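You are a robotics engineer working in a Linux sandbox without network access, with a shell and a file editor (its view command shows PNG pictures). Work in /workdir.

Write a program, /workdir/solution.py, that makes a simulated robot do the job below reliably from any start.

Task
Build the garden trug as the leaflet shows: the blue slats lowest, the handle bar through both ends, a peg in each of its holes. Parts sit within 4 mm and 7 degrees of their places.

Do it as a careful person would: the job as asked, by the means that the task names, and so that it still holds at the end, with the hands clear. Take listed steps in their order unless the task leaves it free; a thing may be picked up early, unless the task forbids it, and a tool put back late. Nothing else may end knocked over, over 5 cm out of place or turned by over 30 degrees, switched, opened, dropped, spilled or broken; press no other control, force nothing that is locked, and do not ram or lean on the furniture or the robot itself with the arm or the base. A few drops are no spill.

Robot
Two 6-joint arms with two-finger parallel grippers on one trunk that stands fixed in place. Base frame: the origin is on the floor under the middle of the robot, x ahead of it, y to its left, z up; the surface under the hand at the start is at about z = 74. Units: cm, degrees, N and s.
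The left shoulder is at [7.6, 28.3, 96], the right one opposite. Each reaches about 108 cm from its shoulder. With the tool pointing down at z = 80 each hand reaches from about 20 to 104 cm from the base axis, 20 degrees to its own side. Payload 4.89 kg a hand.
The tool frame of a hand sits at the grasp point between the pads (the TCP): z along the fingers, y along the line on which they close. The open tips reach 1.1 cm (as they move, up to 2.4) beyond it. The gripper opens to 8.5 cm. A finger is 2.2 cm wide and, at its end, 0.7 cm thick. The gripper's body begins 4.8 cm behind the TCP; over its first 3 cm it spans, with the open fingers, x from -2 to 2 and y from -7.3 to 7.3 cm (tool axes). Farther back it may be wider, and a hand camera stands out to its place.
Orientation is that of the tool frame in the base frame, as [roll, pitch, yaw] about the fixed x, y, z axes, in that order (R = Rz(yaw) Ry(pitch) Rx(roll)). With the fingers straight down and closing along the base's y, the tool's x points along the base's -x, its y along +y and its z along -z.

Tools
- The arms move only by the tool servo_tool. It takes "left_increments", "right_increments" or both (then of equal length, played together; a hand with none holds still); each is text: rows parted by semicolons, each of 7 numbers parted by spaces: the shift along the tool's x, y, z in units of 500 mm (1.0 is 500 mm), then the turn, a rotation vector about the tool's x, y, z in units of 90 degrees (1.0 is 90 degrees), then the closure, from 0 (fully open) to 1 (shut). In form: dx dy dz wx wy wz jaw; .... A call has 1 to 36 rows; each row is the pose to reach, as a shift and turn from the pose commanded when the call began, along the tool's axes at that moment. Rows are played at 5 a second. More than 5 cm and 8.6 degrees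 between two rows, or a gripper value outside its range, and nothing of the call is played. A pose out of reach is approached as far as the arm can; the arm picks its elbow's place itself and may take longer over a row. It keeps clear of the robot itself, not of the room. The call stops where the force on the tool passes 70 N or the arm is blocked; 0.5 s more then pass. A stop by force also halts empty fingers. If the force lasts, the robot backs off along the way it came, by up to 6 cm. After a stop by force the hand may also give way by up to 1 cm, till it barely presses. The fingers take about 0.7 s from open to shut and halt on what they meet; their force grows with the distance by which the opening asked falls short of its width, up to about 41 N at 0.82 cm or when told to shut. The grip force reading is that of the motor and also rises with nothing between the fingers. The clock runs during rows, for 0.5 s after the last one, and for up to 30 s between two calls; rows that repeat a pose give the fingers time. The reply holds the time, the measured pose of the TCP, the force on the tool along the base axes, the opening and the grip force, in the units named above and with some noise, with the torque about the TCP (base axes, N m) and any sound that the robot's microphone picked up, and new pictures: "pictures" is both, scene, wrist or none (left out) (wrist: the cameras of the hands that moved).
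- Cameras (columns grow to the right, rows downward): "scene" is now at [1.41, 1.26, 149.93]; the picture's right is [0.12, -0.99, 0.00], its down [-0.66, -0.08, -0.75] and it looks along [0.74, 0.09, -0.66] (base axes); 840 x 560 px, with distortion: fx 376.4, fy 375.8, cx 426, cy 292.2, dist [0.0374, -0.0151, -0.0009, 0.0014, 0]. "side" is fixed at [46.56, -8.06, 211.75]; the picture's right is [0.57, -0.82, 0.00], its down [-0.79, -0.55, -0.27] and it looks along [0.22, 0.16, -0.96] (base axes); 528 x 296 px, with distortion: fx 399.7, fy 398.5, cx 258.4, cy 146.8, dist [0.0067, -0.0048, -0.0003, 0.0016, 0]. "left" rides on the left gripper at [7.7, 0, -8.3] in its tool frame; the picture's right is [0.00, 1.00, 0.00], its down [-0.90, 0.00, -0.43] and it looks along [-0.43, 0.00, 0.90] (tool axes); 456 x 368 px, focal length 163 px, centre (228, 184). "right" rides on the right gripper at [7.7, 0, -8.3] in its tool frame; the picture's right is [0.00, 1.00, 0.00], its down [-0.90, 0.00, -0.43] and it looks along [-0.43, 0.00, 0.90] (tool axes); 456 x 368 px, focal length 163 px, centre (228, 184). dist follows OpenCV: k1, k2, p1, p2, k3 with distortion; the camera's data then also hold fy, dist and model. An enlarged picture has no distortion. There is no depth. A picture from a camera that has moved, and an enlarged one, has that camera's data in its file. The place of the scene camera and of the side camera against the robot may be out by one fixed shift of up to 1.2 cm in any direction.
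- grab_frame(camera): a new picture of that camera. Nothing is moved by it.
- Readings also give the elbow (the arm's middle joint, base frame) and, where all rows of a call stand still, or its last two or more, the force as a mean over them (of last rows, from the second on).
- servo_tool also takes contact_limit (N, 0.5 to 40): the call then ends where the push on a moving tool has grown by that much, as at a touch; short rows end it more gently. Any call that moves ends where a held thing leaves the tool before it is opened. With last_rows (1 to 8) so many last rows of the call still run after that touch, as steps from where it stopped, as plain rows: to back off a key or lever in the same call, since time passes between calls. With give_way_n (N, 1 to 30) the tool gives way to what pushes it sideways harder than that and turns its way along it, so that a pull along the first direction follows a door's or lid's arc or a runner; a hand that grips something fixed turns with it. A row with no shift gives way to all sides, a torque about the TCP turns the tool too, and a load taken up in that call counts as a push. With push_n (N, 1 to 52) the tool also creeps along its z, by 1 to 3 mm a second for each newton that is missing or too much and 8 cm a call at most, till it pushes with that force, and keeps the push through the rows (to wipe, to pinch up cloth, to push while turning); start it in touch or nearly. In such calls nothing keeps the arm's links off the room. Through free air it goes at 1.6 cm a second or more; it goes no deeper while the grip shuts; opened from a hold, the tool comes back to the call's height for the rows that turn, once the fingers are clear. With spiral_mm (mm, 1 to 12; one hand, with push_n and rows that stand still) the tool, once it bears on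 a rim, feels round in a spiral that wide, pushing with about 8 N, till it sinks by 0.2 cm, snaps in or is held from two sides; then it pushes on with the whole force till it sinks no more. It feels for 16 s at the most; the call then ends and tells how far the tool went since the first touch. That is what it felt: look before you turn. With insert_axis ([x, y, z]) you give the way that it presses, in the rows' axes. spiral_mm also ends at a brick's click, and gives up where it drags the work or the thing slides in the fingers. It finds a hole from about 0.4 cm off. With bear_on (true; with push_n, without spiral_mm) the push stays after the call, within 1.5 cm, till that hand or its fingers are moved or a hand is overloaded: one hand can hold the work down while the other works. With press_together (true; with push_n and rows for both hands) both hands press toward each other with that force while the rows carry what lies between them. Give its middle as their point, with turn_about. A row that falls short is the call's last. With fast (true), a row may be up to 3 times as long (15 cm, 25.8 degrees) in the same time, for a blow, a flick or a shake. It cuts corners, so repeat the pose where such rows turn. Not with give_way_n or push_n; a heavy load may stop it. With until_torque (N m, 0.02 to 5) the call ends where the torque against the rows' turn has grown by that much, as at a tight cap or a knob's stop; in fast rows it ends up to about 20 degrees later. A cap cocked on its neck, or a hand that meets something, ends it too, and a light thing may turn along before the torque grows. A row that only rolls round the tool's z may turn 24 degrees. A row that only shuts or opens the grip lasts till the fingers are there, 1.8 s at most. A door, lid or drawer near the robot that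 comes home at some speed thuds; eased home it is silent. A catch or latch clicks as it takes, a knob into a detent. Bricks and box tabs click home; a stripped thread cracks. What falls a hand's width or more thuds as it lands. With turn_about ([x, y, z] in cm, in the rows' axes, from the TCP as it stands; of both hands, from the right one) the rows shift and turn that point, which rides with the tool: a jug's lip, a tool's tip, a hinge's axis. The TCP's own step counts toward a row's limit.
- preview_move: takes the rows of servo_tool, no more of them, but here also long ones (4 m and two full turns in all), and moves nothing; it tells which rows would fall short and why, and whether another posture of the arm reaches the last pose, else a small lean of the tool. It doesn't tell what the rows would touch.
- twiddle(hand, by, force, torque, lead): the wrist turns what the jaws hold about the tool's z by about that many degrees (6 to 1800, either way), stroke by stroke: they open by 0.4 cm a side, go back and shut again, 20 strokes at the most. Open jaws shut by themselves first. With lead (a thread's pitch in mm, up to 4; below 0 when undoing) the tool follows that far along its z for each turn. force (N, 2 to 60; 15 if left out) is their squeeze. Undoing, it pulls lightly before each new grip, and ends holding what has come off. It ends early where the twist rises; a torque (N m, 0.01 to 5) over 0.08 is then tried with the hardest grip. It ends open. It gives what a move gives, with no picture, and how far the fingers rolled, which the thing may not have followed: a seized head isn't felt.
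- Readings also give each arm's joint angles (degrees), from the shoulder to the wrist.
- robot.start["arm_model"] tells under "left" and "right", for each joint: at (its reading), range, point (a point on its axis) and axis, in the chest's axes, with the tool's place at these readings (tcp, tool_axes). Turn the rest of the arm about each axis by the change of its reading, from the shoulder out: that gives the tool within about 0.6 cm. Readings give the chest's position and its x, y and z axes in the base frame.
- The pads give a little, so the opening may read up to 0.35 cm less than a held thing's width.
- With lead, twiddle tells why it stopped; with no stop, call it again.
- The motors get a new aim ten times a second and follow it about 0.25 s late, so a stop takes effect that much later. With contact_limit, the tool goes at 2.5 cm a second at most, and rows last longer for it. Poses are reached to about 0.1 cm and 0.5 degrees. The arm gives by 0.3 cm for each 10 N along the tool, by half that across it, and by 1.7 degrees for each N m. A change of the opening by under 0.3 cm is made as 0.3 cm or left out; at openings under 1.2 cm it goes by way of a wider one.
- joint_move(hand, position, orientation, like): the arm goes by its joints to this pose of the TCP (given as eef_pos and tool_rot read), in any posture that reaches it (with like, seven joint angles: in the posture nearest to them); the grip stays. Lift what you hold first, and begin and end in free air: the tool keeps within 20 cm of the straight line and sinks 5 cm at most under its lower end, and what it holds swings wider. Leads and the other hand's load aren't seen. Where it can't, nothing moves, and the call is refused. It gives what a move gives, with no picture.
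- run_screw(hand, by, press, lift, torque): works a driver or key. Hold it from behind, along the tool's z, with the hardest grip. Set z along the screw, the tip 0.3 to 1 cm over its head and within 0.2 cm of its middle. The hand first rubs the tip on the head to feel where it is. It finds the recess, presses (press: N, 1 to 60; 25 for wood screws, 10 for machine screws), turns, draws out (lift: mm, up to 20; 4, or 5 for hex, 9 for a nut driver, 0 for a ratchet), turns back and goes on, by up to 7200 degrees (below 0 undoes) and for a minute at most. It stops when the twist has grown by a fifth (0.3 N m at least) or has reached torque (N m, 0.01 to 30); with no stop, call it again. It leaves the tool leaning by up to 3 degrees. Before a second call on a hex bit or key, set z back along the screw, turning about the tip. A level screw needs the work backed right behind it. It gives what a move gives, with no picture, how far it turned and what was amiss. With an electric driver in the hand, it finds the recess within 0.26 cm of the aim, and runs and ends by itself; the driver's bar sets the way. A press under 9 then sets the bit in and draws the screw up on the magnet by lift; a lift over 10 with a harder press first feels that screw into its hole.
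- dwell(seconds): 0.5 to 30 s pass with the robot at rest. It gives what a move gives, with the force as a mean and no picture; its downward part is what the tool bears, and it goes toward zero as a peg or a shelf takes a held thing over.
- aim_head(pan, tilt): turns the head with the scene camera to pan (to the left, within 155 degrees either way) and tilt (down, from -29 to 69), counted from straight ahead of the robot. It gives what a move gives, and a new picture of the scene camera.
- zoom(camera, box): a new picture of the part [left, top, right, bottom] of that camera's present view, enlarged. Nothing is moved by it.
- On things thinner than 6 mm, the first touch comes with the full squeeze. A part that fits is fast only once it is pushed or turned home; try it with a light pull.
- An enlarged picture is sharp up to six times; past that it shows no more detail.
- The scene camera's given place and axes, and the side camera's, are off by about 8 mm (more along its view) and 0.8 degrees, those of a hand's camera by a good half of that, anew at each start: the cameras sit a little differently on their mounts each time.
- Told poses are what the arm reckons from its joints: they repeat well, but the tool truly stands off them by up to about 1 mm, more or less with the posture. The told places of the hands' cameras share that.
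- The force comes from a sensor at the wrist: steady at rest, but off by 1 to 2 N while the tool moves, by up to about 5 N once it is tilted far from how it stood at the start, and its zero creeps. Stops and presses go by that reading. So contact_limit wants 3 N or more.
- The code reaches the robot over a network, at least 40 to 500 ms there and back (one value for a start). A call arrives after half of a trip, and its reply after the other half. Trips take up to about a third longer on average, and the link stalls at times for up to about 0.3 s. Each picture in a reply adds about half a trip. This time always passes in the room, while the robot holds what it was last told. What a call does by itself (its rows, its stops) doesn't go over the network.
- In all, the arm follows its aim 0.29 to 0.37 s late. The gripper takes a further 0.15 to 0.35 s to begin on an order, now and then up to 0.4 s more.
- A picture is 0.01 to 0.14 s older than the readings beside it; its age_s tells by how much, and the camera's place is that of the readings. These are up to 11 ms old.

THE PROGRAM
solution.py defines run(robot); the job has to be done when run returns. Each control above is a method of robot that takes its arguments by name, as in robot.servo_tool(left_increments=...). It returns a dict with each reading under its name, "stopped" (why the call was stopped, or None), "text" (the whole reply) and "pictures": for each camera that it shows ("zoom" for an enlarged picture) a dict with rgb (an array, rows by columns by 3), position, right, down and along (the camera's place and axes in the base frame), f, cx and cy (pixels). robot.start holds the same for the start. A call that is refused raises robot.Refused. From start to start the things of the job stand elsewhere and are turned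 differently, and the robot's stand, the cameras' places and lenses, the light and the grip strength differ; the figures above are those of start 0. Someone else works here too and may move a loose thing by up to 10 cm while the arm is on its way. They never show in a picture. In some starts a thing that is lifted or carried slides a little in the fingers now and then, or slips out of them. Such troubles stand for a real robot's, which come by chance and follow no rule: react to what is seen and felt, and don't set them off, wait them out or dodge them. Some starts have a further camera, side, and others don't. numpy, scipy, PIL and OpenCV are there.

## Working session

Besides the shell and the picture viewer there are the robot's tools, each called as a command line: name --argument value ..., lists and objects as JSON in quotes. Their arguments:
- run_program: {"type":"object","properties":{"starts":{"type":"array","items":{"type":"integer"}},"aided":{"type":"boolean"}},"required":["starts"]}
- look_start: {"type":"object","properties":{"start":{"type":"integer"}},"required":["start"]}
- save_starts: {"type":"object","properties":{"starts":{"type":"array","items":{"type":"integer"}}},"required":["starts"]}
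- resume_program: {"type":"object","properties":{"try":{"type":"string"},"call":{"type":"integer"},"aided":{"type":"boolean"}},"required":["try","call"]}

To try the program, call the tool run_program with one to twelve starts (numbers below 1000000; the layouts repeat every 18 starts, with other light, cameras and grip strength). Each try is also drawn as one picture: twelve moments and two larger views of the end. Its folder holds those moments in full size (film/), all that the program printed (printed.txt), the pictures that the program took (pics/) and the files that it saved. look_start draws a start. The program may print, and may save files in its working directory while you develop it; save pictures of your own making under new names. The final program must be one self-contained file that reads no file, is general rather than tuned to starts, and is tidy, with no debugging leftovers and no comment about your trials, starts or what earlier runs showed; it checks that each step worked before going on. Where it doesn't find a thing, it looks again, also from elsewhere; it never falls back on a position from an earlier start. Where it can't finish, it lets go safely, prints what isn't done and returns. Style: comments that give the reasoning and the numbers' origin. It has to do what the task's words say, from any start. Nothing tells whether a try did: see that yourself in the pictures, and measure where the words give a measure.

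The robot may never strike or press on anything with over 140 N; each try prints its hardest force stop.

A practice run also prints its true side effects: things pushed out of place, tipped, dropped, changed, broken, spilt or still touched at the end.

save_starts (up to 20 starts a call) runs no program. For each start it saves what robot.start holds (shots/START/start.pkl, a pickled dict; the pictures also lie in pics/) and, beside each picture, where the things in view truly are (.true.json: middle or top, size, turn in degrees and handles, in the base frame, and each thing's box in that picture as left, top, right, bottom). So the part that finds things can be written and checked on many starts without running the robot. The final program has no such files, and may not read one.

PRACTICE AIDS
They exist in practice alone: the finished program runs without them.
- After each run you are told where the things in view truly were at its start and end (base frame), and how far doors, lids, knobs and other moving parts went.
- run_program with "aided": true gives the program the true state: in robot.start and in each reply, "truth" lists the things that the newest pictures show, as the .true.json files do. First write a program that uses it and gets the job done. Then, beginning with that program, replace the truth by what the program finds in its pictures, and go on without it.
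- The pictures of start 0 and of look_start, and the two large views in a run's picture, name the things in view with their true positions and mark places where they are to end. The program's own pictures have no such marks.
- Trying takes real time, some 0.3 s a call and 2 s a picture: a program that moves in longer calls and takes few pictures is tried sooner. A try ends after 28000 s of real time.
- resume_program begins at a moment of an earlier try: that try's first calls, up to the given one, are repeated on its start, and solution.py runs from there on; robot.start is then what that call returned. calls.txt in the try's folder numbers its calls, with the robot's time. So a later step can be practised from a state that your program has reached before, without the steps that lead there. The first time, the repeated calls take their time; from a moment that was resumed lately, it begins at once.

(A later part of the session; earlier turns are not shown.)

```bash
cd /workdir; cat src/a_geometry.py src/b_body.py
```

```text
"""Build the garden trug: blue slats, plain slats, handle bar, pegs, in the leaflet's order.

The fits are tight (under 1 mm of play) and the frame is loose and light, so it slides away
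before the wrist sensor feels much. The work is therefore guided by sight: wire models of the
parts are fitted to the edges in enlarged pictures. The same fit first calibrates the cameras,
with the frame as the gauge, and later measures each held part against its place, just before
it goes in. Force only guards the last centimetres.

Units are cm, degrees and N. A pose is a 4 x 4 matrix in the base frame.
"""
import functools
import itertools

import cv2
import numpy as np
from scipy.ndimage import gaussian_filter1d, label
from scipy.sparse.csgraph import dijkstra
from scipy.spatial import ConvexHull
from scipy.spatial.transform import Rotation

HANDS = ("left", "right")
UP = np.array([0.0, 0.0, 1.0])


class Trouble(Exception):
    """A step did not work out; the message says what was seen or felt."""

    def __init__(self, message, weight=1):
        super().__init__(message)
        self.weight = weight


# --------------------------------------------------------------------------------------------
# Poses
# --------------------------------------------------------------------------------------------

def pose(axes=np.eye(3), place=(0, 0, 0)):
    T = np.eye(4)
    T[:3, :3], T[:3, 3] = axes, place
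    return T


def shift(x=0.0, y=0.0, z=0.0):
    return pose(place=(x, y, z))


def turn(axis, degrees):
    i, j = {"x": (1, 2), "y": (2, 0), "z": (0, 1)}[axis]
    T = np.eye(4)
    T[i, i] = T[j, j] = np.cos(np.radians(degrees))
    T[j, i] = np.sin(np.radians(degrees))
    T[i, j] = -T[j, i]
    return T


def inv(T):
    return pose(T[:3, :3].T, -T[:3, :3].T @ T[:3, 3])


def rigid(T):
    """The pose rid of the rounding errors that long chains of products blow up."""
    return pose(Rotation.from_matrix(T[:3, :3]).as_matrix(), T[:3, 3])


def put(T, points):
    return np.asarray(points, float) @ T[:3, :3].T + T[:3, 3]


def twist(six):
    """The pose of a shift and a rotation vector (degrees)."""
    return pose(Rotation.from_rotvec(six[3:], degrees=True).as_matrix(), six[:3])


def between(A, B):
    """The shift and rotation vector, along A's axes, that lead from A to B."""
    D = inv(A) @ B
    return np.r_[D[:3, 3], Rotation.from_matrix(D[:3, :3]).as_rotvec(degrees=True)]


def apart(A, B):
    """Distance and angle between two poses."""
    six = between(A, B)
    return norm(six[:3]), norm(six[3:])


def norm(vectors):
    return np.linalg.norm(vectors, axis=-1)


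def unit(vectors):
    return vectors / np.maximum(norm(vectors), 1e-9)[..., None]


def dot(a, b):
    return (a * b).sum(-1)


def heading(T):
    return np.degrees(np.arctan2(T[1, 0], T[0, 0]))


def raised(T, height):
    return shift(z=height) @ T


def swing(start, end):
    """The shortest turn that takes one direction to another."""
    axis = np.cross(start, end)
    return twist(np.r_[0, 0, 0, unit(axis) * np.degrees(np.arctan2(norm(axis), start @ end))])


def spanned(x, y):
    """The attitude with this x axis, and its y axis as near to that y as can be."""
    z = unit(np.cross(x, y))
    return pose(np.c_[unit(x), np.cross(z, unit(x)), z])


# --------------------------------------------------------------------------------------------
# Shapes
# --------------------------------------------------------------------------------------------

def box(xs, ys, zs):
    return np.array(list(itertools.product(xs, ys, zs)), float)


def ring(radius, z, x=0.0, count=16):
    angles = np.arange(count) * 2 * np.pi / count
    return np.c_[x + radius * np.cos(angles), radius * np.sin(angles), np.full(count, z)]


class Shape:
    """A union of convex pieces, each given by its corners, and the rims of its holes.

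    Points strewn along its edges serve to match it with pictures and to test for collisions.
    `turns` leave the shape as it is; `grain` is the pitch of the grid on which it is sought.
    """

    def __init__(self, pieces, colour=None, rims=(), step=0.4, turns=(), grain=0.8):
        self.pieces, self.colour, self.grain = pieces, colour, grain
        self.turns = [np.eye(4), *turns]
        self.corners = np.vstack(pieces)
        self.middle = (self.corners.min(0) + self.corners.max(0)) / 2
        self.half = self.corners.max(0) - self.middle
        self.radius = norm(self.corners - self.middle).max()
        planes, edges = [], []
        for corners in pieces:
            hull = ConvexHull(corners)
            planes.append(np.unique(hull.equations.round(5), axis=0))
            for k, m in itertools.product(range(len(hull.simplices)), range(3)):
                other = hull.neighbors[k, m]
                faces = hull.equations[[k, other], :3]
                if other > k and faces[0] @ faces[1] < 0.9995:
                    edges.append((*corners[np.delete(hull.simplices[k], m)], *faces, 0))
        for loop, face in rims:
            edges += [(a, b, face, face, 1) for a, b in zip(loop, np.roll(loop, 1, 0))]
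        self.planes = np.vstack(planes)
        self.firsts = np.cumsum([0] + [len(p) for p in planes[:-1]])
        rows = []
        for a, b, face_a, face_b, is_rim in edges:
            count = max(int(norm(b - a) / step + 0.6), is_rim)
            rows += [(*(a + (b - a) * (k + 0.5) / count), *unit(b - a), *face_a, *face_b, is_rim)
                     for k in range(count)]
        rows = np.array(rows)
        # Where two pieces meet, a face lies against the neighbour and its edges do not show.
        for face, other in ((slice(6, 9), slice(9, 12)), (slice(9, 12), slice(6, 9))):
            n, m = rows[:, face], rows[:, other]
            probe = rows[:, :3] + 0.05 * n - 0.1 * (m - n * dot(m, n)[:, None])
            rows = rows[self.distance(probe) > 0]
        self.points, self.along, self.face_a, self.face_b = np.split(rows[:, :12], 4, axis=1)
        self.is_rim = rows[:, 12] > 0
        # For collisions, one point in each 6 mm cube is enough.
        probes = np.vstack([self.corners, self.points])
        self.probes = probes[np.unique(np.floor(probes / 0.6), axis=0, return_index=True)[1]]

    def distance(self, points):
        """Signed distance of the points from the surface; a little short near edges."""
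        heights = points @ self.planes[:, :3].T + self.planes[:, 3]
        return np.maximum.reduceat(heights, self.firsts, axis=1).min(1)

    def hides(self, points, eye):
        """Whether the line from each point to the eye passes through a piece."""
        near = points @ self.planes[:, :3].T + self.planes[:, 3]
        far = self.planes[:, :3] @ eye + self.planes[:, 3]
        cut = near / np.where(near == far, 1e-9, near - far)
        enter = np.where(near > 0, np.where(far > 0, 2.0, cut), 0.0)
        leave = np.where((near <= 0) & (far > 0), cut, 1.0)
        return (np.maximum.reduceat(enter, self.firsts, axis=1)
                < np.minimum.reduceat(leave, self.firsts, axis=1)).any(1)

    def edges_seen(self, eye, inner=True):
        """Indices of the edge points that show from the eye: those of the silhouette and, with
        inner, also the outlines within it, the rims and the square creases."""
        sight = unit(eye - self.points)
        a, b = dot(sight, self.face_a), dot(sight, self.face_b)
        shown = a * b < 0
        if inner:
            sharp = self.is_rim | (dot(self.face_a, self.face_b) < 0.3)
            shown |= sharp & (np.minimum(a, b) > 0.15)
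        index = np.flatnonzero(shown)
        lifted = self.points[index] + 0.02 * (self.face_a[index] + self.face_b[index])
        if not inner:
            # Nothing of the shape may lie behind the edge either.
            lifted = 2 * (self.points[index] + 0.1 * self.outward(index, eye)) - eye
        return index[~self.hides(lifted, eye)]

    def outward(self, index, eye):
        """The direction away from the shape at these edge points, square to the line of sight."""
        out = unit(np.cross(self.along[index], eye - self.points[index]))
        return out * np.sign(dot(out, self.face_a[index] + self.face_b[index]))[:, None]

    def flanks(self, eye, inward, outward, count=90):
        """Pairs of points just inside and just outside the silhouette, as seen from the eye,
        with weights by which the short ends of a long shape count for more."""
        index = self.edges_seen(eye, inner=False)
        index = index[::max(1, len(index) // count)]
        points, out = self.points[index], self.outward(index, eye)
        inner, outer = points - inward * out, points + outward * out
        keep = self.hides(2 * inner - eye, eye) & ~self.hides(2 * outer - eye, eye)
        alike = (np.maximum(out[keep] @ out[keep].T, 0) ** 8).sum(1)
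        return inner[keep], outer[keep], alike ** -0.5


# The parts' sizes, as measured in close pictures of the hand cameras (to about 0.3 mm).
# Frame: x along its length, y across, z up from its underside.
WALL_IN, WALL_OUT, WALL_TOP = 10.8, 12.0, 18.0
FLOOR, RAIL_TOP, GROOVE_Y = 1.2, 8.8, 4.7
WINDOW_Z, WINDOW_HALF = 15.0, 1.07
# Slat, bar and peg have their origin in the middle; x is the length of slat and bar.
SLAT_HALF = (10.7, 0.45, 1.9)
BAR_HALF, BAR_SIDE, BORE_X = 15.2, 1.0, 12.95
PEG_HALF, PEG_NECK, HEAD_RADIUS = 2.5, 0.3, 0.8
RACK_FLOOR, RACK_TOP = 0.6, 1.8
HALF_TURNS = [turn(axis, 180) for axis in "xyz"]


def frame_shape():
    pieces, rims = [box((-WALL_IN, WALL_IN), (-5.96, 5.96), (0, FLOOR))], []
    for end in (-1, 1):
        # An end wall is 12 wide up to z = 9.6 and tapers to 5.2; its edges have a 1.5 mm bevel.
        layers = ((WALL_IN, 0.15), (WALL_IN + 0.15, 0), (WALL_OUT - 0.15, 0), (WALL_OUT, 0.15))
        pieces.append(np.array([(end * x, side * y, z) for x, cut in layers for side in (-1, 1)
                                for y, z in ((5.97 - cut, cut), (5.97 - cut, 9.6 - 0.2 * cut),
                                             (2.6 - 0.65 * cut, WALL_TOP - cut))]))
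        # Two rails, 1 deep and chamfered at the top, make each groove.
        for side, (back, face) in itertools.product((-1, 1), ((3.4, 4.17), (5.98, 5.23))):
            section = ((back, FLOOR), (face, FLOOR), (face, RAIL_TOP - 0.2),
                       (face + 0.16 * np.sign(back - face), RAIL_TOP), (back, RAIL_TOP))
            pieces.append(np.array([(end * x, side * y, z) for x in (9.8, WALL_IN)
                                    for y, z in section]))
        for x, facing in ((WALL_IN, -end), (WALL_OUT, end)):
            square = WINDOW_HALF * np.array([(0, -1, -1), (0, 1, -1), (0, 1, 1), (0, -1, 1)])
            rims.append((square + (end * x, 0, WINDOW_Z), (facing, 0, 0)))
    return Shape(pieces, "wood", rims, turns=[turn("z", 180)], grain=1.2)


def slat_shape(colour):
    # The saw marks make the faces look 0.2 mm thinner than they grip; the bevel is 0.8 mm.
    half = np.array(SLAT_HALF) - (0, 0.02, 0)
    slabs = [box(*[(-h, h) for h in half - 0.08 * (1 - axis)]) for axis in np.eye(3)]
    return Shape([np.vstack(slabs)], colour, step=0.25, turns=HALF_TURNS)


def bar_shape():
    # Both tips taper by 2.8 mm over the last 4 mm. The bores' edge lies 1.2 mm down a countersink.
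    body = box((0.4 - BAR_HALF, BAR_HALF - 0.4), (-BAR_SIDE, BAR_SIDE), (-BAR_SIDE, BAR_SIDE))
    tips = box((-BAR_HALF, BAR_HALF), (-0.72, 0.72), (-0.72, 0.72))
    rims = [(ring(0.46, side * (BAR_SIDE - 0.01), end * BORE_X, 12), (0, 0, side))
            for end in (-1, 1) for side in (-1, 1)]
    return Shape([np.vstack([body, tips])], "wood", rims, step=0.3, turns=HALF_TURNS)


def peg_shape():
    head = np.vstack([ring(0.68, PEG_HALF), ring(HEAD_RADIUS, PEG_HALF - 0.12),
                      ring(HEAD_RADIUS, PEG_NECK + 0.05), ring(0.75, PEG_NECK)])
    shank = np.vstack([ring(0.39, PEG_NECK), ring(0.39, 0.25 - PEG_HALF), ring(0.27, -PEG_HALF)])
    return Shape([head, shank], "red", step=0.15, grain=0.4)


FRAME, BAR, PEG = frame_shape(), bar_shape(), peg_shape()
BLUE_SLAT, PLAIN_SLAT = slat_shape("blue"), slat_shape("wood")
# Things that are only to be kept clear of: a slat's share of its rack, the block with two peg
# holes, and the leaflet, a 42 x 29.7 sheet that leans back by 27 degrees on a stand (its x runs
# along its lower edge, its y to the back).
RACK = Shape([box((-7, 7), (-0.5, 0.5), (0, RACK_FLOOR)), box((-7, 7), (0.5, 1.7), (0, RACK_TOP)),
              box((-7, 7), (-1.7, -0.5), (0, RACK_TOP))], "wood", step=1.0)
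BLOCK = Shape([box((-4.6, 4.6), (-1.6, 1.6), (0, 3.4))], "wood", turns=[turn("z", 180)])
SHEET = Shape([put(turn("x", -27), box((-21, 21), (0, 0.2), (0.1, 29.7)))], "white", step=0.8,
              grain=2.0)
LEAFLET = Shape([np.vstack([SHEET.corners, box((-21, 21), (19.3,), (0,))])], "white", step=2.0)


class Thing:
    """Something in the room, with the pose at which it is believed to be."""

    def __init__(self, name, shape, where):
        self.name, self.shape, self.pose = name, shape, where

    @property
    def middle(self):
        return put(self.pose, self.shape.middle)

    @property
    def corners(self):
        return put(self.pose, self.shape.corners)

    def distance(self, points):
        return self.shape.distance(put(inv(self.pose), points))

    def gap(self, other, most):
        """The distance to another thing, if less than most."""
        if norm(self.middle - other.middle) > self.shape.radius + other.shape.radius + most:
            return most
        for a, b in ((self, other), (other, self)):
            probes = put(inv(b.pose) @ a.pose, a.shape.probes)
            probes = probes[(abs(probes - b.shape.middle) < b.shape.half + max(most, 0)).all(1)]
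            most = b.shape.distance(probes).min(initial=most)
        return most

    def hides(self, points, eye):
        # Only lines that come within the bounding sphere need the full test.
        hidden = line_distance(self.middle, points, eye) < self.shape.radius
        if hidden.any():
            local = inv(self.pose)
            hidden[hidden] = self.shape.hides(put(local, points[hidden]), put(local, eye))
        return hidden


def line_distance(points, a, b):
    """Distance of the points from the line segments a-b (either may be one or many)."""
    share = np.clip(dot(points - a, b - a) / np.maximum(dot(b - a, b - a), 1e-9), 0, 1)
    return norm(points - a - share[..., None] * (b - a))


# --------------------------------------------------------------------------------------------
# The robot's body
# --------------------------------------------------------------------------------------------

FULL_OPENING, FINGER_HALF = 8.5, 1.1
# The hand camera's told place in the tool frame: tilted by 25.5 degrees toward the fingers.
MOUNT = shift(7.69, 0, -8.365) @ turn("y", -25.5) @ turn("z", 90)
# Fingers down, camera toward the robot.
DOWN = turn("y", 180)


def fingertip(opening):
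    """How far the tips reach beyond the TCP: 1.1 open and 2.4 shut, on the links' arc."""
    return 2.4 - 1.3 * (opening / FULL_OPENING) ** 2


class Gripper:
    """Boxes round the gripper at one opening, from the task's figures and from pictures."""
    made = {}

    @classmethod
    def at(cls, opening):
        opening = round(opening * 4) / 4
        if opening not in cls.made:
            cls.made[opening] = cls(opening)
        return cls.made[opening]

    def __init__(self, opening):
        tip, pad = fingertip(opening), opening / 2
        pieces = []
        for side in (-1, 1):
            def slab(half_width, inner, outer, z):
                return box((-half_width, half_width), (side * inner, side * outer), (z,))
            pieces.append(np.vstack([slab(1.1, pad, pad + 0.75, tip),
                                     slab(1.1, pad, pad + 1.4, tip - 1.8),
                                     slab(1.1, pad, pad + 1.6, tip - 3.8)]))
            pieces.append(np.vstack([slab(1.4, pad + 0.3, pad + 2.0, tip - 3.8),
                                     slab(1.9, pad + 0.3, pad + 3.2, tip - 5.2),
                                     slab(2.0, 0.0, max(6.3, pad + 3.1), -7.0),
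                                     slab(2.0, 0.0, 7.0, -10.0)]))
        pieces.append(np.vstack([box((-2, 2), (-3, 3), (-5.5,)), ring(3.9, -8.5, count=8),
                                 ring(4.2, -15.0, count=8)]))
        pieces.append(box((-6.2, -3.0), (-1.8, 1.8), (-14.5, -8.5)))
        self.shape = Shape(pieces, step=0.7)
        housing = put(MOUNT, box((-1.5, 1.5), (-1.5, 1.5), (-2.9, 0.1)))
        bracket = np.vstack([put(MOUNT, box((-0.8, 0.8), (0,), (-2.4, -1.0))),
                             box((3.0,), (-0.8, 0.8), (-14.0, -12.0))])
        self.camera = Shape([housing, bracket], step=0.7)

    def solids(self, T):
        return [Thing("gripper", self.shape, T), Thing("camera", self.camera, T)]


class Linkage:
    """Where an arm's joints are for a pose of its tool, in the posture that it starts in."""

    def __init__(self, start, hand):
        model = start["arm_model"][hand]
        chest = pose(np.array(start["chest axes"]).T, start["chest position"])
        joints = put(chest, model["point"])
        sideways = chest[:3, :3] @ model["axis"][1]
        self.base = joints[0]
        self.offsets = (joints - self.base) @ sideways
        flat = joints - self.offsets[:, None] * sideways
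        self.upper, self.fore = norm(flat[3] - flat[1]), norm(flat[4] - flat[3])
        tcp, along = put(chest, model["tcp"]), chest[:3, :3] @ model["tool_axes"][2]
        self.tool = (tcp - joints[5]) @ along
        self.wrist = norm(tcp - self.tool * along - joints[5])

    def solve(self, T):
        """(spare reach, last joint's angle, links as capsules), or None out of reach."""
        along = T[:3, 2]
        hub = T[:3, 3] - self.tool * along
        dx, dy = (hub - self.base)[:2]
        if np.hypot(dx, dy) < 25:
            return None
        pan = np.arctan2(dy, dx) - np.arcsin(self.offsets[5] / np.hypot(dx, dy))
        out = np.array([np.cos(pan), np.sin(pan), 0])
        sideways = np.array([-out[1], out[0], 0])
        forward = np.array([along[2] * -out[0], along[2] * -out[1], along @ out])
        # A tool within 17 degrees of the sideways axis locks the wrist.
        if norm(forward) < 0.3:
            return None
        forward = unit(forward)
        knuckle = hub - self.wrist * forward
        span = knuckle - self.offsets[5] * sideways - self.base
        length = norm(span)
        spare = self.upper + self.fore - length
        if spare <= 0 or length < 25:
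            return None
        share = (self.upper ** 2 - self.fore ** 2 + length ** 2) / (2 * length)
        rise = (span @ out * UP - span[2] * out) / length
        elbow = self.base + share * span / length + np.sqrt(self.upper ** 2 - share ** 2) * rise
        end = self.base + span
        inward = np.sign(self.offsets[5]) * sideways
        links = [(self.base + 13.8 * inward, elbow + 13.8 * inward, 6.5),
                 (elbow - 2 * inward, elbow + 15 * inward, 6.5), (elbow, end, 5.0),
                 (end - 2 * inward, knuckle, 4.6), (knuckle - 3 * forward, hub, 4.6),
                 (hub - 3 * along, hub + 10 * along, 4.4)]
        roll = np.degrees(np.arctan2(T[:3, 1] @ forward, -T[:3, 0] @ forward))
        return spare, roll, links

    def spare(self, T):
        """By how much the arm could reach farther; negative if it cannot take that pose."""
        solution = self.solve(T)
        # The last joint ends at 175 degrees.
        return solution[0] if solution and abs(solution[1]) < 165 else -1.0

    def twisting(self, T):
        """How far the last joint is from the middle of its range: about 1 at its end."""
        return abs(self.solve(T)[1]) / 150

    def glide(self, A, B, length, angle):
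        """Poses after A up to B, no farther apart than length and angle. Place, lean and spin
        change evenly; the spin goes the way round that does not cross the last joint's end."""
        ends = []
        for T in (A, B):
            lean = between(np.eye(4), swing(-UP, T[:3, 2]))[3:]
            spin = heading(twist(np.r_[0, 0, 0, -lean]) @ T @ DOWN)
            pan = np.degrees(np.arctan2(*(T[:3, 3] - self.base)[1::-1]))
            ends.append(np.r_[T[:3, 3], lean, pan + (spin - pan + 180) % 360 - 180])
        change = ends[1] - ends[0]
        count = int(max(norm(change[:3]) / length, np.hypot(*change[3:5]) / angle,
                        1.3 * norm(change[3:]) / angle)) + 1
        stages = [ends[0] + change * k / count for k in range(1, count + 1)]
        return [twist(stage[:6]) @ turn("z", stage[6]) @ DOWN for stage in stages]


class Stance:
    """An arm with its tool at one pose, as solids (with what it holds) and balls along its links."""

    def __init__(self, linkage, T, opening, load=None, grip=None):
        self.hand, solution = Gripper.at(opening).solids(T), linkage.solve(T)
        self.load = [Thing("load", load.shape, T @ grip)] if load else []
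        self.links = solution[2] if solution else []
        self.balls = np.vstack([np.zeros((0, 4))] + [
            np.linspace((*a, radius), (*b, radius), int(norm(b - a) / 3) + 2)
            for a, b, radius in self.links])

    def links_gap(self, thing, most):
        near = self.balls[norm(self.balls[:, :3] - thing.middle) < thing.shape.radius + 7 + most]
        return (thing.distance(near[:, :3]) - near[:, 3]).min(initial=most)

    def gap(self, other, most):
        """The distance to the other arm, if less than most."""
        spans = norm(self.balls[:, None, :3] - other.balls[:, :3])
        most = (spans - self.balls[:, 3:] - other.balls[:, 3]).min(initial=most)
        for a, b in ((self, other), (other, self)):
            for solid in a.hand + a.load:
                most = b.links_gap(solid, most)
        for a, b in itertools.product(self.hand + self.load, other.hand + other.load):
            most = a.gap(b, most)
        return most
```

```bash
cd /workdir; cat src/c_vision.py
```

```text
# --------------------------------------------------------------------------------------------
# Seeing
# --------------------------------------------------------------------------------------------

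# The stretch of table that the arms can work on: x from, x to, y from, y to.
AREA = (42.0, 125.0, -50.0, 72.0)
# How far a pose may be off, as shifts and turns: for a thing that stands square on the table,
# and for one that may lie any way.
RESTING = (2.0, 2.0, 0.04, 0.05, 0.05, 10.0)
FREE = (1.0, 1.0, 1.0, 10.0, 10.0, 10.0)


class Camera:
    """What is learnt about a camera: how it sits on its mount, and how it renders the table."""

    def __init__(self, name):
        self.name, self.error, self.tint = name, np.eye(4), None


class Shot:
    """A camera at one place, with the parts of the robot that may stand in its way."""

    def __init__(self, camera, told, stances, own=()):
        self.camera, self.told = camera, told
        self.solids = [*own, *(solid for stance in stances for solid in stance.hand)]
        self.links = [link for stance in stances for link in stance.links]
        self.error = np.eye(4)

    @property
    def pose(self):
        return self.told @ self.camera.error @ self.error

    def hides(self, points, things=()):
        eye, hidden = self.pose[:3, 3], np.zeros(len(points), bool)
        for thing in (*self.solids, *things):
            hidden |= thing.hides(points, eye)
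        for a, b, radius in self.links:
            beads = np.linspace(a, b, int(norm(b - a) / 3) + 2)
            hidden |= line_distance(beads[:, None], points, eye).min(0) < radius
        return hidden


class View:
    """One picture, free of distortion."""

    def __init__(self, shot, picture):
        self.shot, self.picture = shot, picture
        # The told centre counts from a pixel's corner, array indices from its middle.
        self.f, self.centre = picture["f"], np.array([picture["cx"], picture["cy"]]) - 0.5
        self.size = np.array(picture["rgb"].shape[1::-1])
        self.masks = None

    def rgb(self):
        return self.picture["rgb"].astype(np.float32)

    def project(self, points):
        local = put(inv(self.shot.pose), points)
        depth = local[..., 2]
        return self.centre + self.f * local[..., :2] / np.maximum(depth, 0.5)[..., None], depth

    def contains(self, pixels, depth, border=5):
        return (depth > 2) & ((pixels > border) & (pixels < self.size - 1 - border)).all(-1)

    def shows(self, points, things=()):
        return self.contains(*self.project(points)) & ~self.shot.hides(points, things)

    def on_plane(self, pixels, height):
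        """Where the rays through the pixels meet a level plane (nan if they do not)."""
        T = self.shot.pose
        rays = np.c_[(pixels - self.centre) / self.f, np.ones(len(pixels))] @ T[:3, :3].T
        return T[:3, 3] + rays * ((height - T[2, 3]) / np.where(rays[:, 2] < -0.05, rays[:, 2],
                                                                np.nan))[:, None]

    def chroma(self):
        """Log ratios of red and of blue to green, which shading leaves alone, and the green."""
        red, green, blue = np.moveaxis(cv2.GaussianBlur(self.rgb, (0, 0), 0.8) + 3, 2, 0)
        return np.log(red / green), np.log(blue / green), green

    def learn_tint(self, table):
        """Take the commonest colour of the work area as the table's."""
        pixels = np.mgrid[0:self.size[0]:4, 0:self.size[1]:4].reshape(2, -1).T
        points = self.on_plane(pixels, table)
        keep = in_area(points, 10)
        pixels = pixels[keep][~self.shot.hides(points[keep])]
        values = np.stack(self.chroma(), -1)[pixels[:, 1], pixels[:, 0]]
        # The green paint is less red than anything else that covers much of the picture.
        values = values[(values[:, 0] < np.percentile(values[:, 0], 65)) & (values[:, 2] > 40)]
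        tint = np.median(values, axis=0)
        for _ in range(3):
            tint = np.median(values[norm(values[:, :2] - tint[:2]) < 0.1], axis=0)
        self.shot.camera.tint = tint

    def mask(self, colour):
        """Which pixels have that colour. Colours count from the table's: that takes out the
        camera's cast. The limits lie midway between the clusters that the materials form."""
        if self.masks is None:
            red, blue, light = self.chroma()
            tint = self.shot.camera.tint
            red, blue = red - tint[0], blue - tint[1]
            table = np.hypot(red, blue) < 0.07
            light = light / (np.median(light[table]) if table.mean() > 0.1 else tint[2])
            masks = {"table": table & (light > 0.4), "red": red >= 0.6,
                     "wood": (red > 0.14) & (red < 0.6) & (red - blue > 0.12) & (light > 0.2),
                     "blue": (blue - red > 0.16) & (blue > 0.13) & (light > 0.25),
                     "white": (abs(red - blue) < 0.13) & (red + blue > 0.13) & (light > 1.05)}
            masks["parts"] = masks["wood"] | masks["blue"] | masks["red"]
            self.masks = {name: m.astype(np.float32) for name, m in masks.items()}
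            # The leaflet's drawings and whatever stands before it leave gaps in its white.
            for patch in cv2.findContours(masks["white"].astype(np.uint8), cv2.RETR_EXTERNAL,
                                          cv2.CHAIN_APPROX_SIMPLE)[0]:
                cv2.fillConvexPoly(self.masks["white"], cv2.convexHull(patch), 1.0)
        return self.masks[colour]

    def table_top(self, height):
        """The table as a slab: the hull of the largest patch of its colour."""
        paint = cv2.morphologyEx(self.mask("table"), cv2.MORPH_OPEN, np.ones((3, 3)))
        paint = cv2.morphologyEx(paint, cv2.MORPH_CLOSE, np.ones((7, 7))).astype(np.uint8)
        patch = max(cv2.findContours(paint, cv2.RETR_EXTERNAL, cv2.CHAIN_APPROX_SIMPLE)[0],
                    key=cv2.contourArea)
        corners = self.on_plane(cv2.approxPolyDP(cv2.convexHull(patch), 4, True)[:, 0], height)
        corners[:, 2] = 0
        return Thing("table", Shape([np.vstack([corners, corners - 3 * UP])], step=10),
                     shift(z=height))

    def cover(self, things, robot=False):
        """Which pixels the things, and if asked the robot, take up."""
        image = np.zeros(self.size[::-1], np.uint8)
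        blobs = [put(thing.pose, piece) for thing in (*things, *(self.shot.solids if robot else ()))
                 for piece in thing.shape.pieces]
        ball = unit(box((-1, 0, 1), (-1, 0, 1), (-1, 0, 1)))
        for a, b, radius in self.shot.links if robot else ():
            beads = np.linspace(a, b, 5)
            blobs += [np.vstack([p + radius * ball, q + radius * ball])
                      for p, q in zip(beads, beads[1:])]
        for blob in blobs:
            pixels, depth = self.project(blob)
            if (depth > 1).sum() >= 3:
                outline = cv2.convexHull(np.clip(pixels[depth > 1], -2e4, 2e4).astype(np.int32))
                cv2.fillConvexPoly(image, outline, 1)
        return cv2.dilate(image, np.ones((3, 3))) > 0

    def evidence(self, colour, known, table):
        """1 where the colour shows unexplained, -1 where it does not, and 0 where that tells
        nothing: something known may be in the way, or wall and floor are the background."""
        # The leaflet stands behind everything else.
        image = np.where(self.cover([t for t in known if t.shape is not LEAFLET]), 0.0, -1.0)
        same = self.cover([thing for thing in known if colour in (thing.shape.colour, "parts")])
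        image[(self.mask(colour) > 0) & ~same] = 1.0
        image[self.cover((), robot=True) & ((image < 0) | (colour == "blue"))] = 0.0
        if colour != "white":
            image[(image > 0) & ~self.cover([table])] = 0.0
        return np.pad(cv2.GaussianBlur(image.astype(np.float32), (0, 0), 1.0), 1)

    def read(self, evidence, points):
        """The evidence at the points; 0 outside the picture."""
        pixels = np.clip(self.project(points)[0] + 1.5, 0, self.size + 1).astype(int)
        return evidence[pixels[..., 1], pixels[..., 0]]


def in_area(points, margin=0.0):
    return ((points[..., 0] > AREA[0] + margin) & (points[..., 0] < AREA[1] - margin)
            & (points[..., 1] > AREA[2] + margin) & (points[..., 1] < AREA[3] - margin))


class Search:
    """Finds a shape by its colour: inside its outline the colour shows, just outside it not."""

    def __init__(self, shape, views, known, table, above=-10.0):
        self.shape, self.views, self.known, self.table = shape, views, known, table
        self.evidence = [view.evidence(shape.colour, known, table) for view in views]
        # What is less than `above` over the table is left out: a rack may hide it.
        self.lowest = table.pose[2, 3] + above

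    def scores(self, poses):
        """From -1 to 1 for each of the poses, which have to be near one another."""
        total, weight = np.zeros(len(poses)), 1e-9
        centre, grain = poses[len(poses) // 2], self.shape.grain
        for view, evidence in zip(self.views, self.evidence):
            eye = put(inv(centre), view.shot.pose[:3, 3])
            *flanks, weights = self.shape.flanks(eye, 0.45 * grain, grain)
            weights = weights * (put(centre, flanks[0])[:, 2] > self.lowest)
            if not weights.any():
                continue
            weights /= weights.sum()
            inner, outer = (view.read(evidence, flank @ poses[:, :3, :3].swapaxes(1, 2)
                                      + poses[:, None, :3, 3]) for flank in flanks)
            total += np.minimum(inner, (inner - outer) / 2) @ weights
            weight += max(view.contains(*view.project(put(centre, flanks[0]))) @ weights, 0.25)
        return total / weight

    def lack(self, T):
        """The share of the shape's outline at which its colour is plainly missing."""
        missing, total = 0.0, 1e-9
        for view, evidence in zip(self.views, self.evidence):
            eye = put(inv(T), view.shot.pose[:3, 3])
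            inner, _, weights = self.shape.flanks(eye, 0.45 * self.shape.grain, self.shape.grain)
            seen = view.read(evidence, put(T, inner))
            missing += weights @ (seen < -0.6)
            total += weights @ view.shows(put(T, inner))
        return missing / total

    def clouds(self, spot, half=24.0, pitch=0.4):
        """The clouds of points round the spot that could belong to the shape, the largest
        first: its colour shows there from at least two places, and is missing from hardly any."""
        grid = np.mgrid[-half:half:pitch, -half:half:pitch, pitch / 2:WALL_TOP + 4:pitch]
        points = grid.reshape(3, -1).T + (*spot[:2], self.table.pose[2, 3])
        votes = np.zeros(len(points))
        for view, evidence in zip(self.views, self.evidence):
            seen = view.read(evidence, points)
            votes += (seen > 0.3) - 3.0 * (seen < -0.3)
        solid = votes >= 2
        for thing in self.known:
            # The leaflet's drawings have the colours of the parts.
            solid[solid] = thing.distance(points[solid]) > (1.0 if thing.shape is LEAFLET else 0)
        labels = label(solid.reshape(grid.shape[1:]), np.ones((3, 3, 3)))[0].ravel()
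        sizes = np.bincount(labels[solid], votes[solid], 1)
        return [points[labels == k] for k in np.argsort(-sizes)[:3] if sizes[k] > 30]

    def poses_in(self, cloud):
        """(score, pose) for the shape laid along a cloud of points, the best first."""
        middle = cloud.mean(0)
        axis = np.linalg.eigh(np.cov(cloud.T))[1][:, 2]
        if self.shape is PEG:
            level = [(np.cos(angle), np.sin(angle), 0) for angle in np.arange(8) * np.pi / 4]
            starts = [shift(*middle) @ swing(UP, np.array(head)) @ shift(z=-0.8)
                      for head in (axis, -axis, UP, (1e-3, 0, -1), *level)]
            spread = (0.4, 0.4, 0.5, 12, 12, 0)
        else:
            # If a stretch of it is hidden, either end of the cloud may be an end of the part.
            low, high = np.percentile((cloud - middle) @ axis, (1, 99))
            slides = {round(low + self.shape.half[0]), round(high - self.shape.half[0])}
            along = shift(*middle) @ spanned(axis, np.cross(UP, axis) + 1e-6)
            starts = [along @ shift(slide) @ turn("x", roll)
                      for slide in slides for roll in range(0, 180, 30)]
            spread = (1.2, 0.5, 0.5, 10, 3, 3)
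        return sorted((self.climb(start, spread, start) for start in starts),
                      key=lambda entry: -entry[0])

    def climb(self, start, spread, handle=None, rounds=6, count=160):
        """The best (score, pose) near start, by shrinking clouds of trials. The spread counts
        about the handle: if none is given, about the shape's middle along the base axes."""
        if handle is None:
            handle = shift(*put(start, self.shape.middle))
        random, spread = np.random.default_rng(0), np.array(spread, float)

        def poses(sixes):
            moves = np.tile(np.eye(4), (len(sixes), 1, 1))
            moves[:, :3, :3] = Rotation.from_rotvec(sixes[:, 3:], degrees=True).as_matrix()
            moves[:, :3, 3] = sixes[:, :3]
            return handle @ moves @ inv(handle) @ start

        best = np.zeros(6)
        for _ in range(rounds):
            trials = best + random.normal(size=(count, 6)) * spread
            trials[count // 2] = best
            elite = trials[np.argsort(-self.scores(poses(trials)))[:max(6, count // 40)]]
            options = np.array([elite.mean(0), elite[0]])
            best = options[np.argmax(self.scores(poses(options)) + (0.02, 0))]
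            spread = 0.35 * spread + 0.55 * elite.std(0)
        return self.scores(poses(best[None]))[0], poses(best[None])[0]

    def sweep(self, height, headings, area=AREA, keep=4):
        """The best few (score, pose) for the shape upright, with its origin at that height over
        the table, anywhere in the area."""
        pitch = self.shape.grain
        grid = np.mgrid[area[0]:area[1]:pitch, area[2]:area[3]:pitch].reshape(2, -1).T
        grid = np.c_[grid, np.zeros(len(grid))]
        grid = grid[self.table.distance(grid + self.table.middle * UP) < -1]
        # The middle of the shape's first piece has to show its colour somewhere.
        rest, key = raised(self.table.pose, height), self.shape.pieces[0].mean(0)
        key[2] = max(key[2], self.lowest + 0.8 - rest[2, 3])
        grid[:, 2] = put(rest, key)[2]
        seen = np.array([view.read(evidence, grid)
                         for view, evidence in zip(self.views, self.evidence)])
        seeds = grid[(seen.max(0) > 0.3) & (seen.mean(0) > -0.2)]
        for leaflet in (thing for thing in self.known if thing.shape is LEAFLET):
            seeds = seeds[~leaflet.hides(seeds, self.views[0].shot.pose[:3, 3])]
        cells, found = np.floor(seeds[:, 0] / 25) * 100 + np.floor(seeds[:, 1] / 20), []
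        for cell, yaw in itertools.product(np.unique(cells), headings):
            turned = turn("z", yaw) @ rest
            poses = np.tile(turned, (np.sum(cells == cell), 1, 1))
            poses[:, :2, 3] += (seeds[cells == cell] - put(turned, key))[:, :2]
            scores = self.scores(poses)
            found.append((scores.max(), poses[scores.argmax()]))
        found.sort(key=lambda entry: -entry[0])
        picks = []
        for _, T in found:
            if len(picks) < keep and all(differ(self.shape, T, P) > 3 * pitch for P in picks):
                picks.append(T)
        turning = np.degrees(0.6 * pitch / self.shape.radius)
        climbed = [self.climb(T, (pitch, pitch, 0, 0, 0, turning), None, 4, 80) for T in picks]
        return sorted(climbed, key=lambda entry: -entry[0])


def nearest_twin(shape, T, target):
    """Of the poses that look the same as T, the one that is turned least from the target."""
    if shape is PEG:
        across = put(inv(T), T[:3, 3] + target[:3, 0])
        return T @ turn("z", np.degrees(np.arctan2(across[1], across[0])))
    return max((T @ twin for twin in shape.turns), key=lambda P: np.sum(P[:3, :3] * target[:3, :3]))


def differ(shape, A, B):
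    """How far any corner of the shape lies apart between two poses."""
    return norm(put(nearest_twin(shape, A, B), shape.corners) - put(B, shape.corners)).max()


def find_edges(view, thing, others, reach):
    """Look across each visible edge of the thing, within reach (cm), for a step in colour.

    Returns how many edge points show and, for those with a step: the point in the thing's
    frame, the step's pixel, the edge's normal in the picture and the scatter to expect.
    """
    shape, eye = thing.shape, put(inv(thing.pose), view.shot.pose[:3, 3])
    # Inner edges lie close together and look alike: they are only of use in the fine stages.
    index = shape.edges_seen(eye, inner=reach < 0.25)
    outward = shape.face_a[index] + shape.face_b[index]
    shown = view.shows(put(thing.pose, shape.points[index] + 0.03 * outward), others)
    index, outward = index[shown], outward[shown]
    points = shape.points[index]
    pixels, depth = view.project(put(thing.pose, points))
    along = view.project(put(thing.pose, points + 0.01 * shape.along[index]))[0] - pixels
    # An edge seen end on has no direction in the picture.
    keep = norm(along) > 0.003 * view.f / depth
    index, outward, points, pixels, depth, along = (
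        a[keep] for a in (index, outward, points, pixels, depth, unit(along)))
    if len(index) < 3:
        return 0, None
    normal = np.c_[-along[:, 1], along[:, 0]]
    pointing = dot(view.project(put(thing.pose, points + 0.01 * outward))[0] - pixels, normal)
    normal[pointing < 0] *= -1
    scale = view.f / depth
    radius = np.clip(reach * scale, 1.6, 40)[:, None]
    offsets = np.arange(-2 * int(radius.max()) - 8, 2 * int(radius.max()) + 9) / 2

    def profile(image, sideways=0):
        spots = (pixels + sideways * along)[:, None] + normal[:, None] * offsets[:, None]
        return cv2.remap(image, spots.astype(np.float32), None, cv2.INTER_LINEAR,
                         borderMode=cv2.BORDER_REPLICATE)

    colours = np.mean([profile(view.rgb, sideways) for sideways in (-2, -1, 0, 1, 2)], axis=0)
    slope = 2 * norm(gaussian_filter1d(colours, 1.6, axis=1, order=1))
    peak = (slope >= np.roll(slope, 1, 1)) & (slope > np.roll(slope, -1, 1)) & (slope > 4)
    # On an outline, favour the step at which the thing's own colour ends.
    own = profile(view.mask(shape.colour))
    ending = np.roll(own, 4, 1) - np.roll(own, -4, 1)
    sight = eye - points
    outline = dot(sight, shape.face_a[index]) * dot(sight, shape.face_b[index]) < 0
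    merit = (np.sqrt(slope) * peak * (abs(offsets) <= radius) * np.exp(-(offsets / radius) ** 2)
             * np.where(outline[:, None], 2.5 ** ending, 1))
    rows = np.flatnonzero(merit.max(1) > 0)
    best = merit.argmax(1)[rows]
    a, b, c = (slope[rows, best + k] for k in (-1, 0, 1))
    found = offsets[best] + 0.25 * (a - c) / np.minimum(a - 2 * b + c, -1e-6)
    # Half a pixel of noise, and 0.25 mm by which the sawn edges stray from the model.
    return len(index), (points[rows], pixels[rows] + normal[rows] * found[:, None], normal[rows],
                        np.hypot(0.5, 0.025 * scale[rows]))


class Unknown:
    """A pose that a fit may change: an attribute of its owner, with a doubt about each of its
    six freedoms. These are taken about the handle, a frame that rides with the pose."""

    def __init__(self, owner, attribute, doubt, handle=None, expected=None):
        self.owner, self.attribute, self.doubt = owner, attribute, np.array(doubt, float)
        self.handle = np.eye(4) if handle is None else inv(self.value) @ handle
        self.expected = (self.value if expected is None else expected) @ self.handle

    @property
    def value(self):
        return getattr(self.owner, self.attribute)

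    def offset(self):
        return between(self.expected, self.value @ self.handle)

    def change(self, six):
        moved = self.value @ self.handle @ twist(six) @ inv(self.handle)
        setattr(self.owner, self.attribute, rigid(moved))


def loose(thing, doubt=RESTING, handle=None):
    """The thing's pose as an unknown; without a handle, about its middle along the base axes."""
    return Unknown(thing, "pose", doubt, shift(*thing.middle) if handle is None else handle)


def fit(views, things, unknowns, others, reaches=(0.5, 0.3, 0.18, 0.1)):
    """Change the unknowns (poses of things, errors of cameras and shots) until the things'
    edges lie on those in the views: robust Gauss-Newton steps, with a shrinking search.

    Returns for each thing the share of its visible edge points that found their edge.
    """
    slots = {id(u.owner): (u, slice(6 * k, 6 * k + 6)) for k, u in enumerate(unknowns)}
    prior = np.concatenate([u.doubt for u in unknowns]) ** -2
    for reach in reaches:
        shown, matches = {thing: 0 for thing in things}, []
        for view, thing in itertools.product(views, things):
            rest = [other for other in dict.fromkeys((*things, *others)) if other is not thing]
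            count, match = find_edges(view, thing, rest, reach)
            shown[thing] += count
            if match:
                matches.append((view, thing, *match))
        for _ in range(3):
            curvature = np.diag(prior)
            gradient = prior * np.concatenate([u.offset() for u in unknowns])
            hits = {thing: 0 for thing in things}
            for view, thing, points, pixels, normal, scatter in matches:
                world, T = put(thing.pose, points), view.shot.pose
                seen, depth = view.project(world)
                error = dot(seen - pixels, normal) / scatter
                hits[thing] += np.sum(abs(error) < 2)
                # How the error grows as a point moves, in base axes.
                pull = (np.c_[view.f * normal, -dot(seen - view.centre, normal)] @ T[:3, :3].T
                        / (depth * scatter)[:, None])
                jacobian = np.zeros((len(error), len(prior)))
                for owner, frame, sign in ((thing, thing.pose, 1), (view.shot, T, -1),
                                           (view.shot.camera, T @ inv(view.shot.error), -1)):
                    if id(owner) in slots:
                        unknown, slot = slots[id(owner)]
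                        H = frame @ unknown.handle
                        local = pull @ H[:3, :3]
                        jacobian[:, slot] = sign * np.c_[
                            local, np.radians(np.cross(put(inv(H), world), local))]
                # Neighbours on an edge err together: about six count as one measurement.
                weight = 1 / (1 + (error / max(1.0, 10 * reach)) ** 2) / 6
                curvature += jacobian.T @ (jacobian * weight[:, None])
                gradient += jacobian.T @ (weight * error)
            step = -np.linalg.solve(curvature, gradient)
            for unknown, slot in slots.values():
                unknown.change(step[slot])
    return {thing: hits[thing] / max(shown[thing], 10) for thing in things}
```

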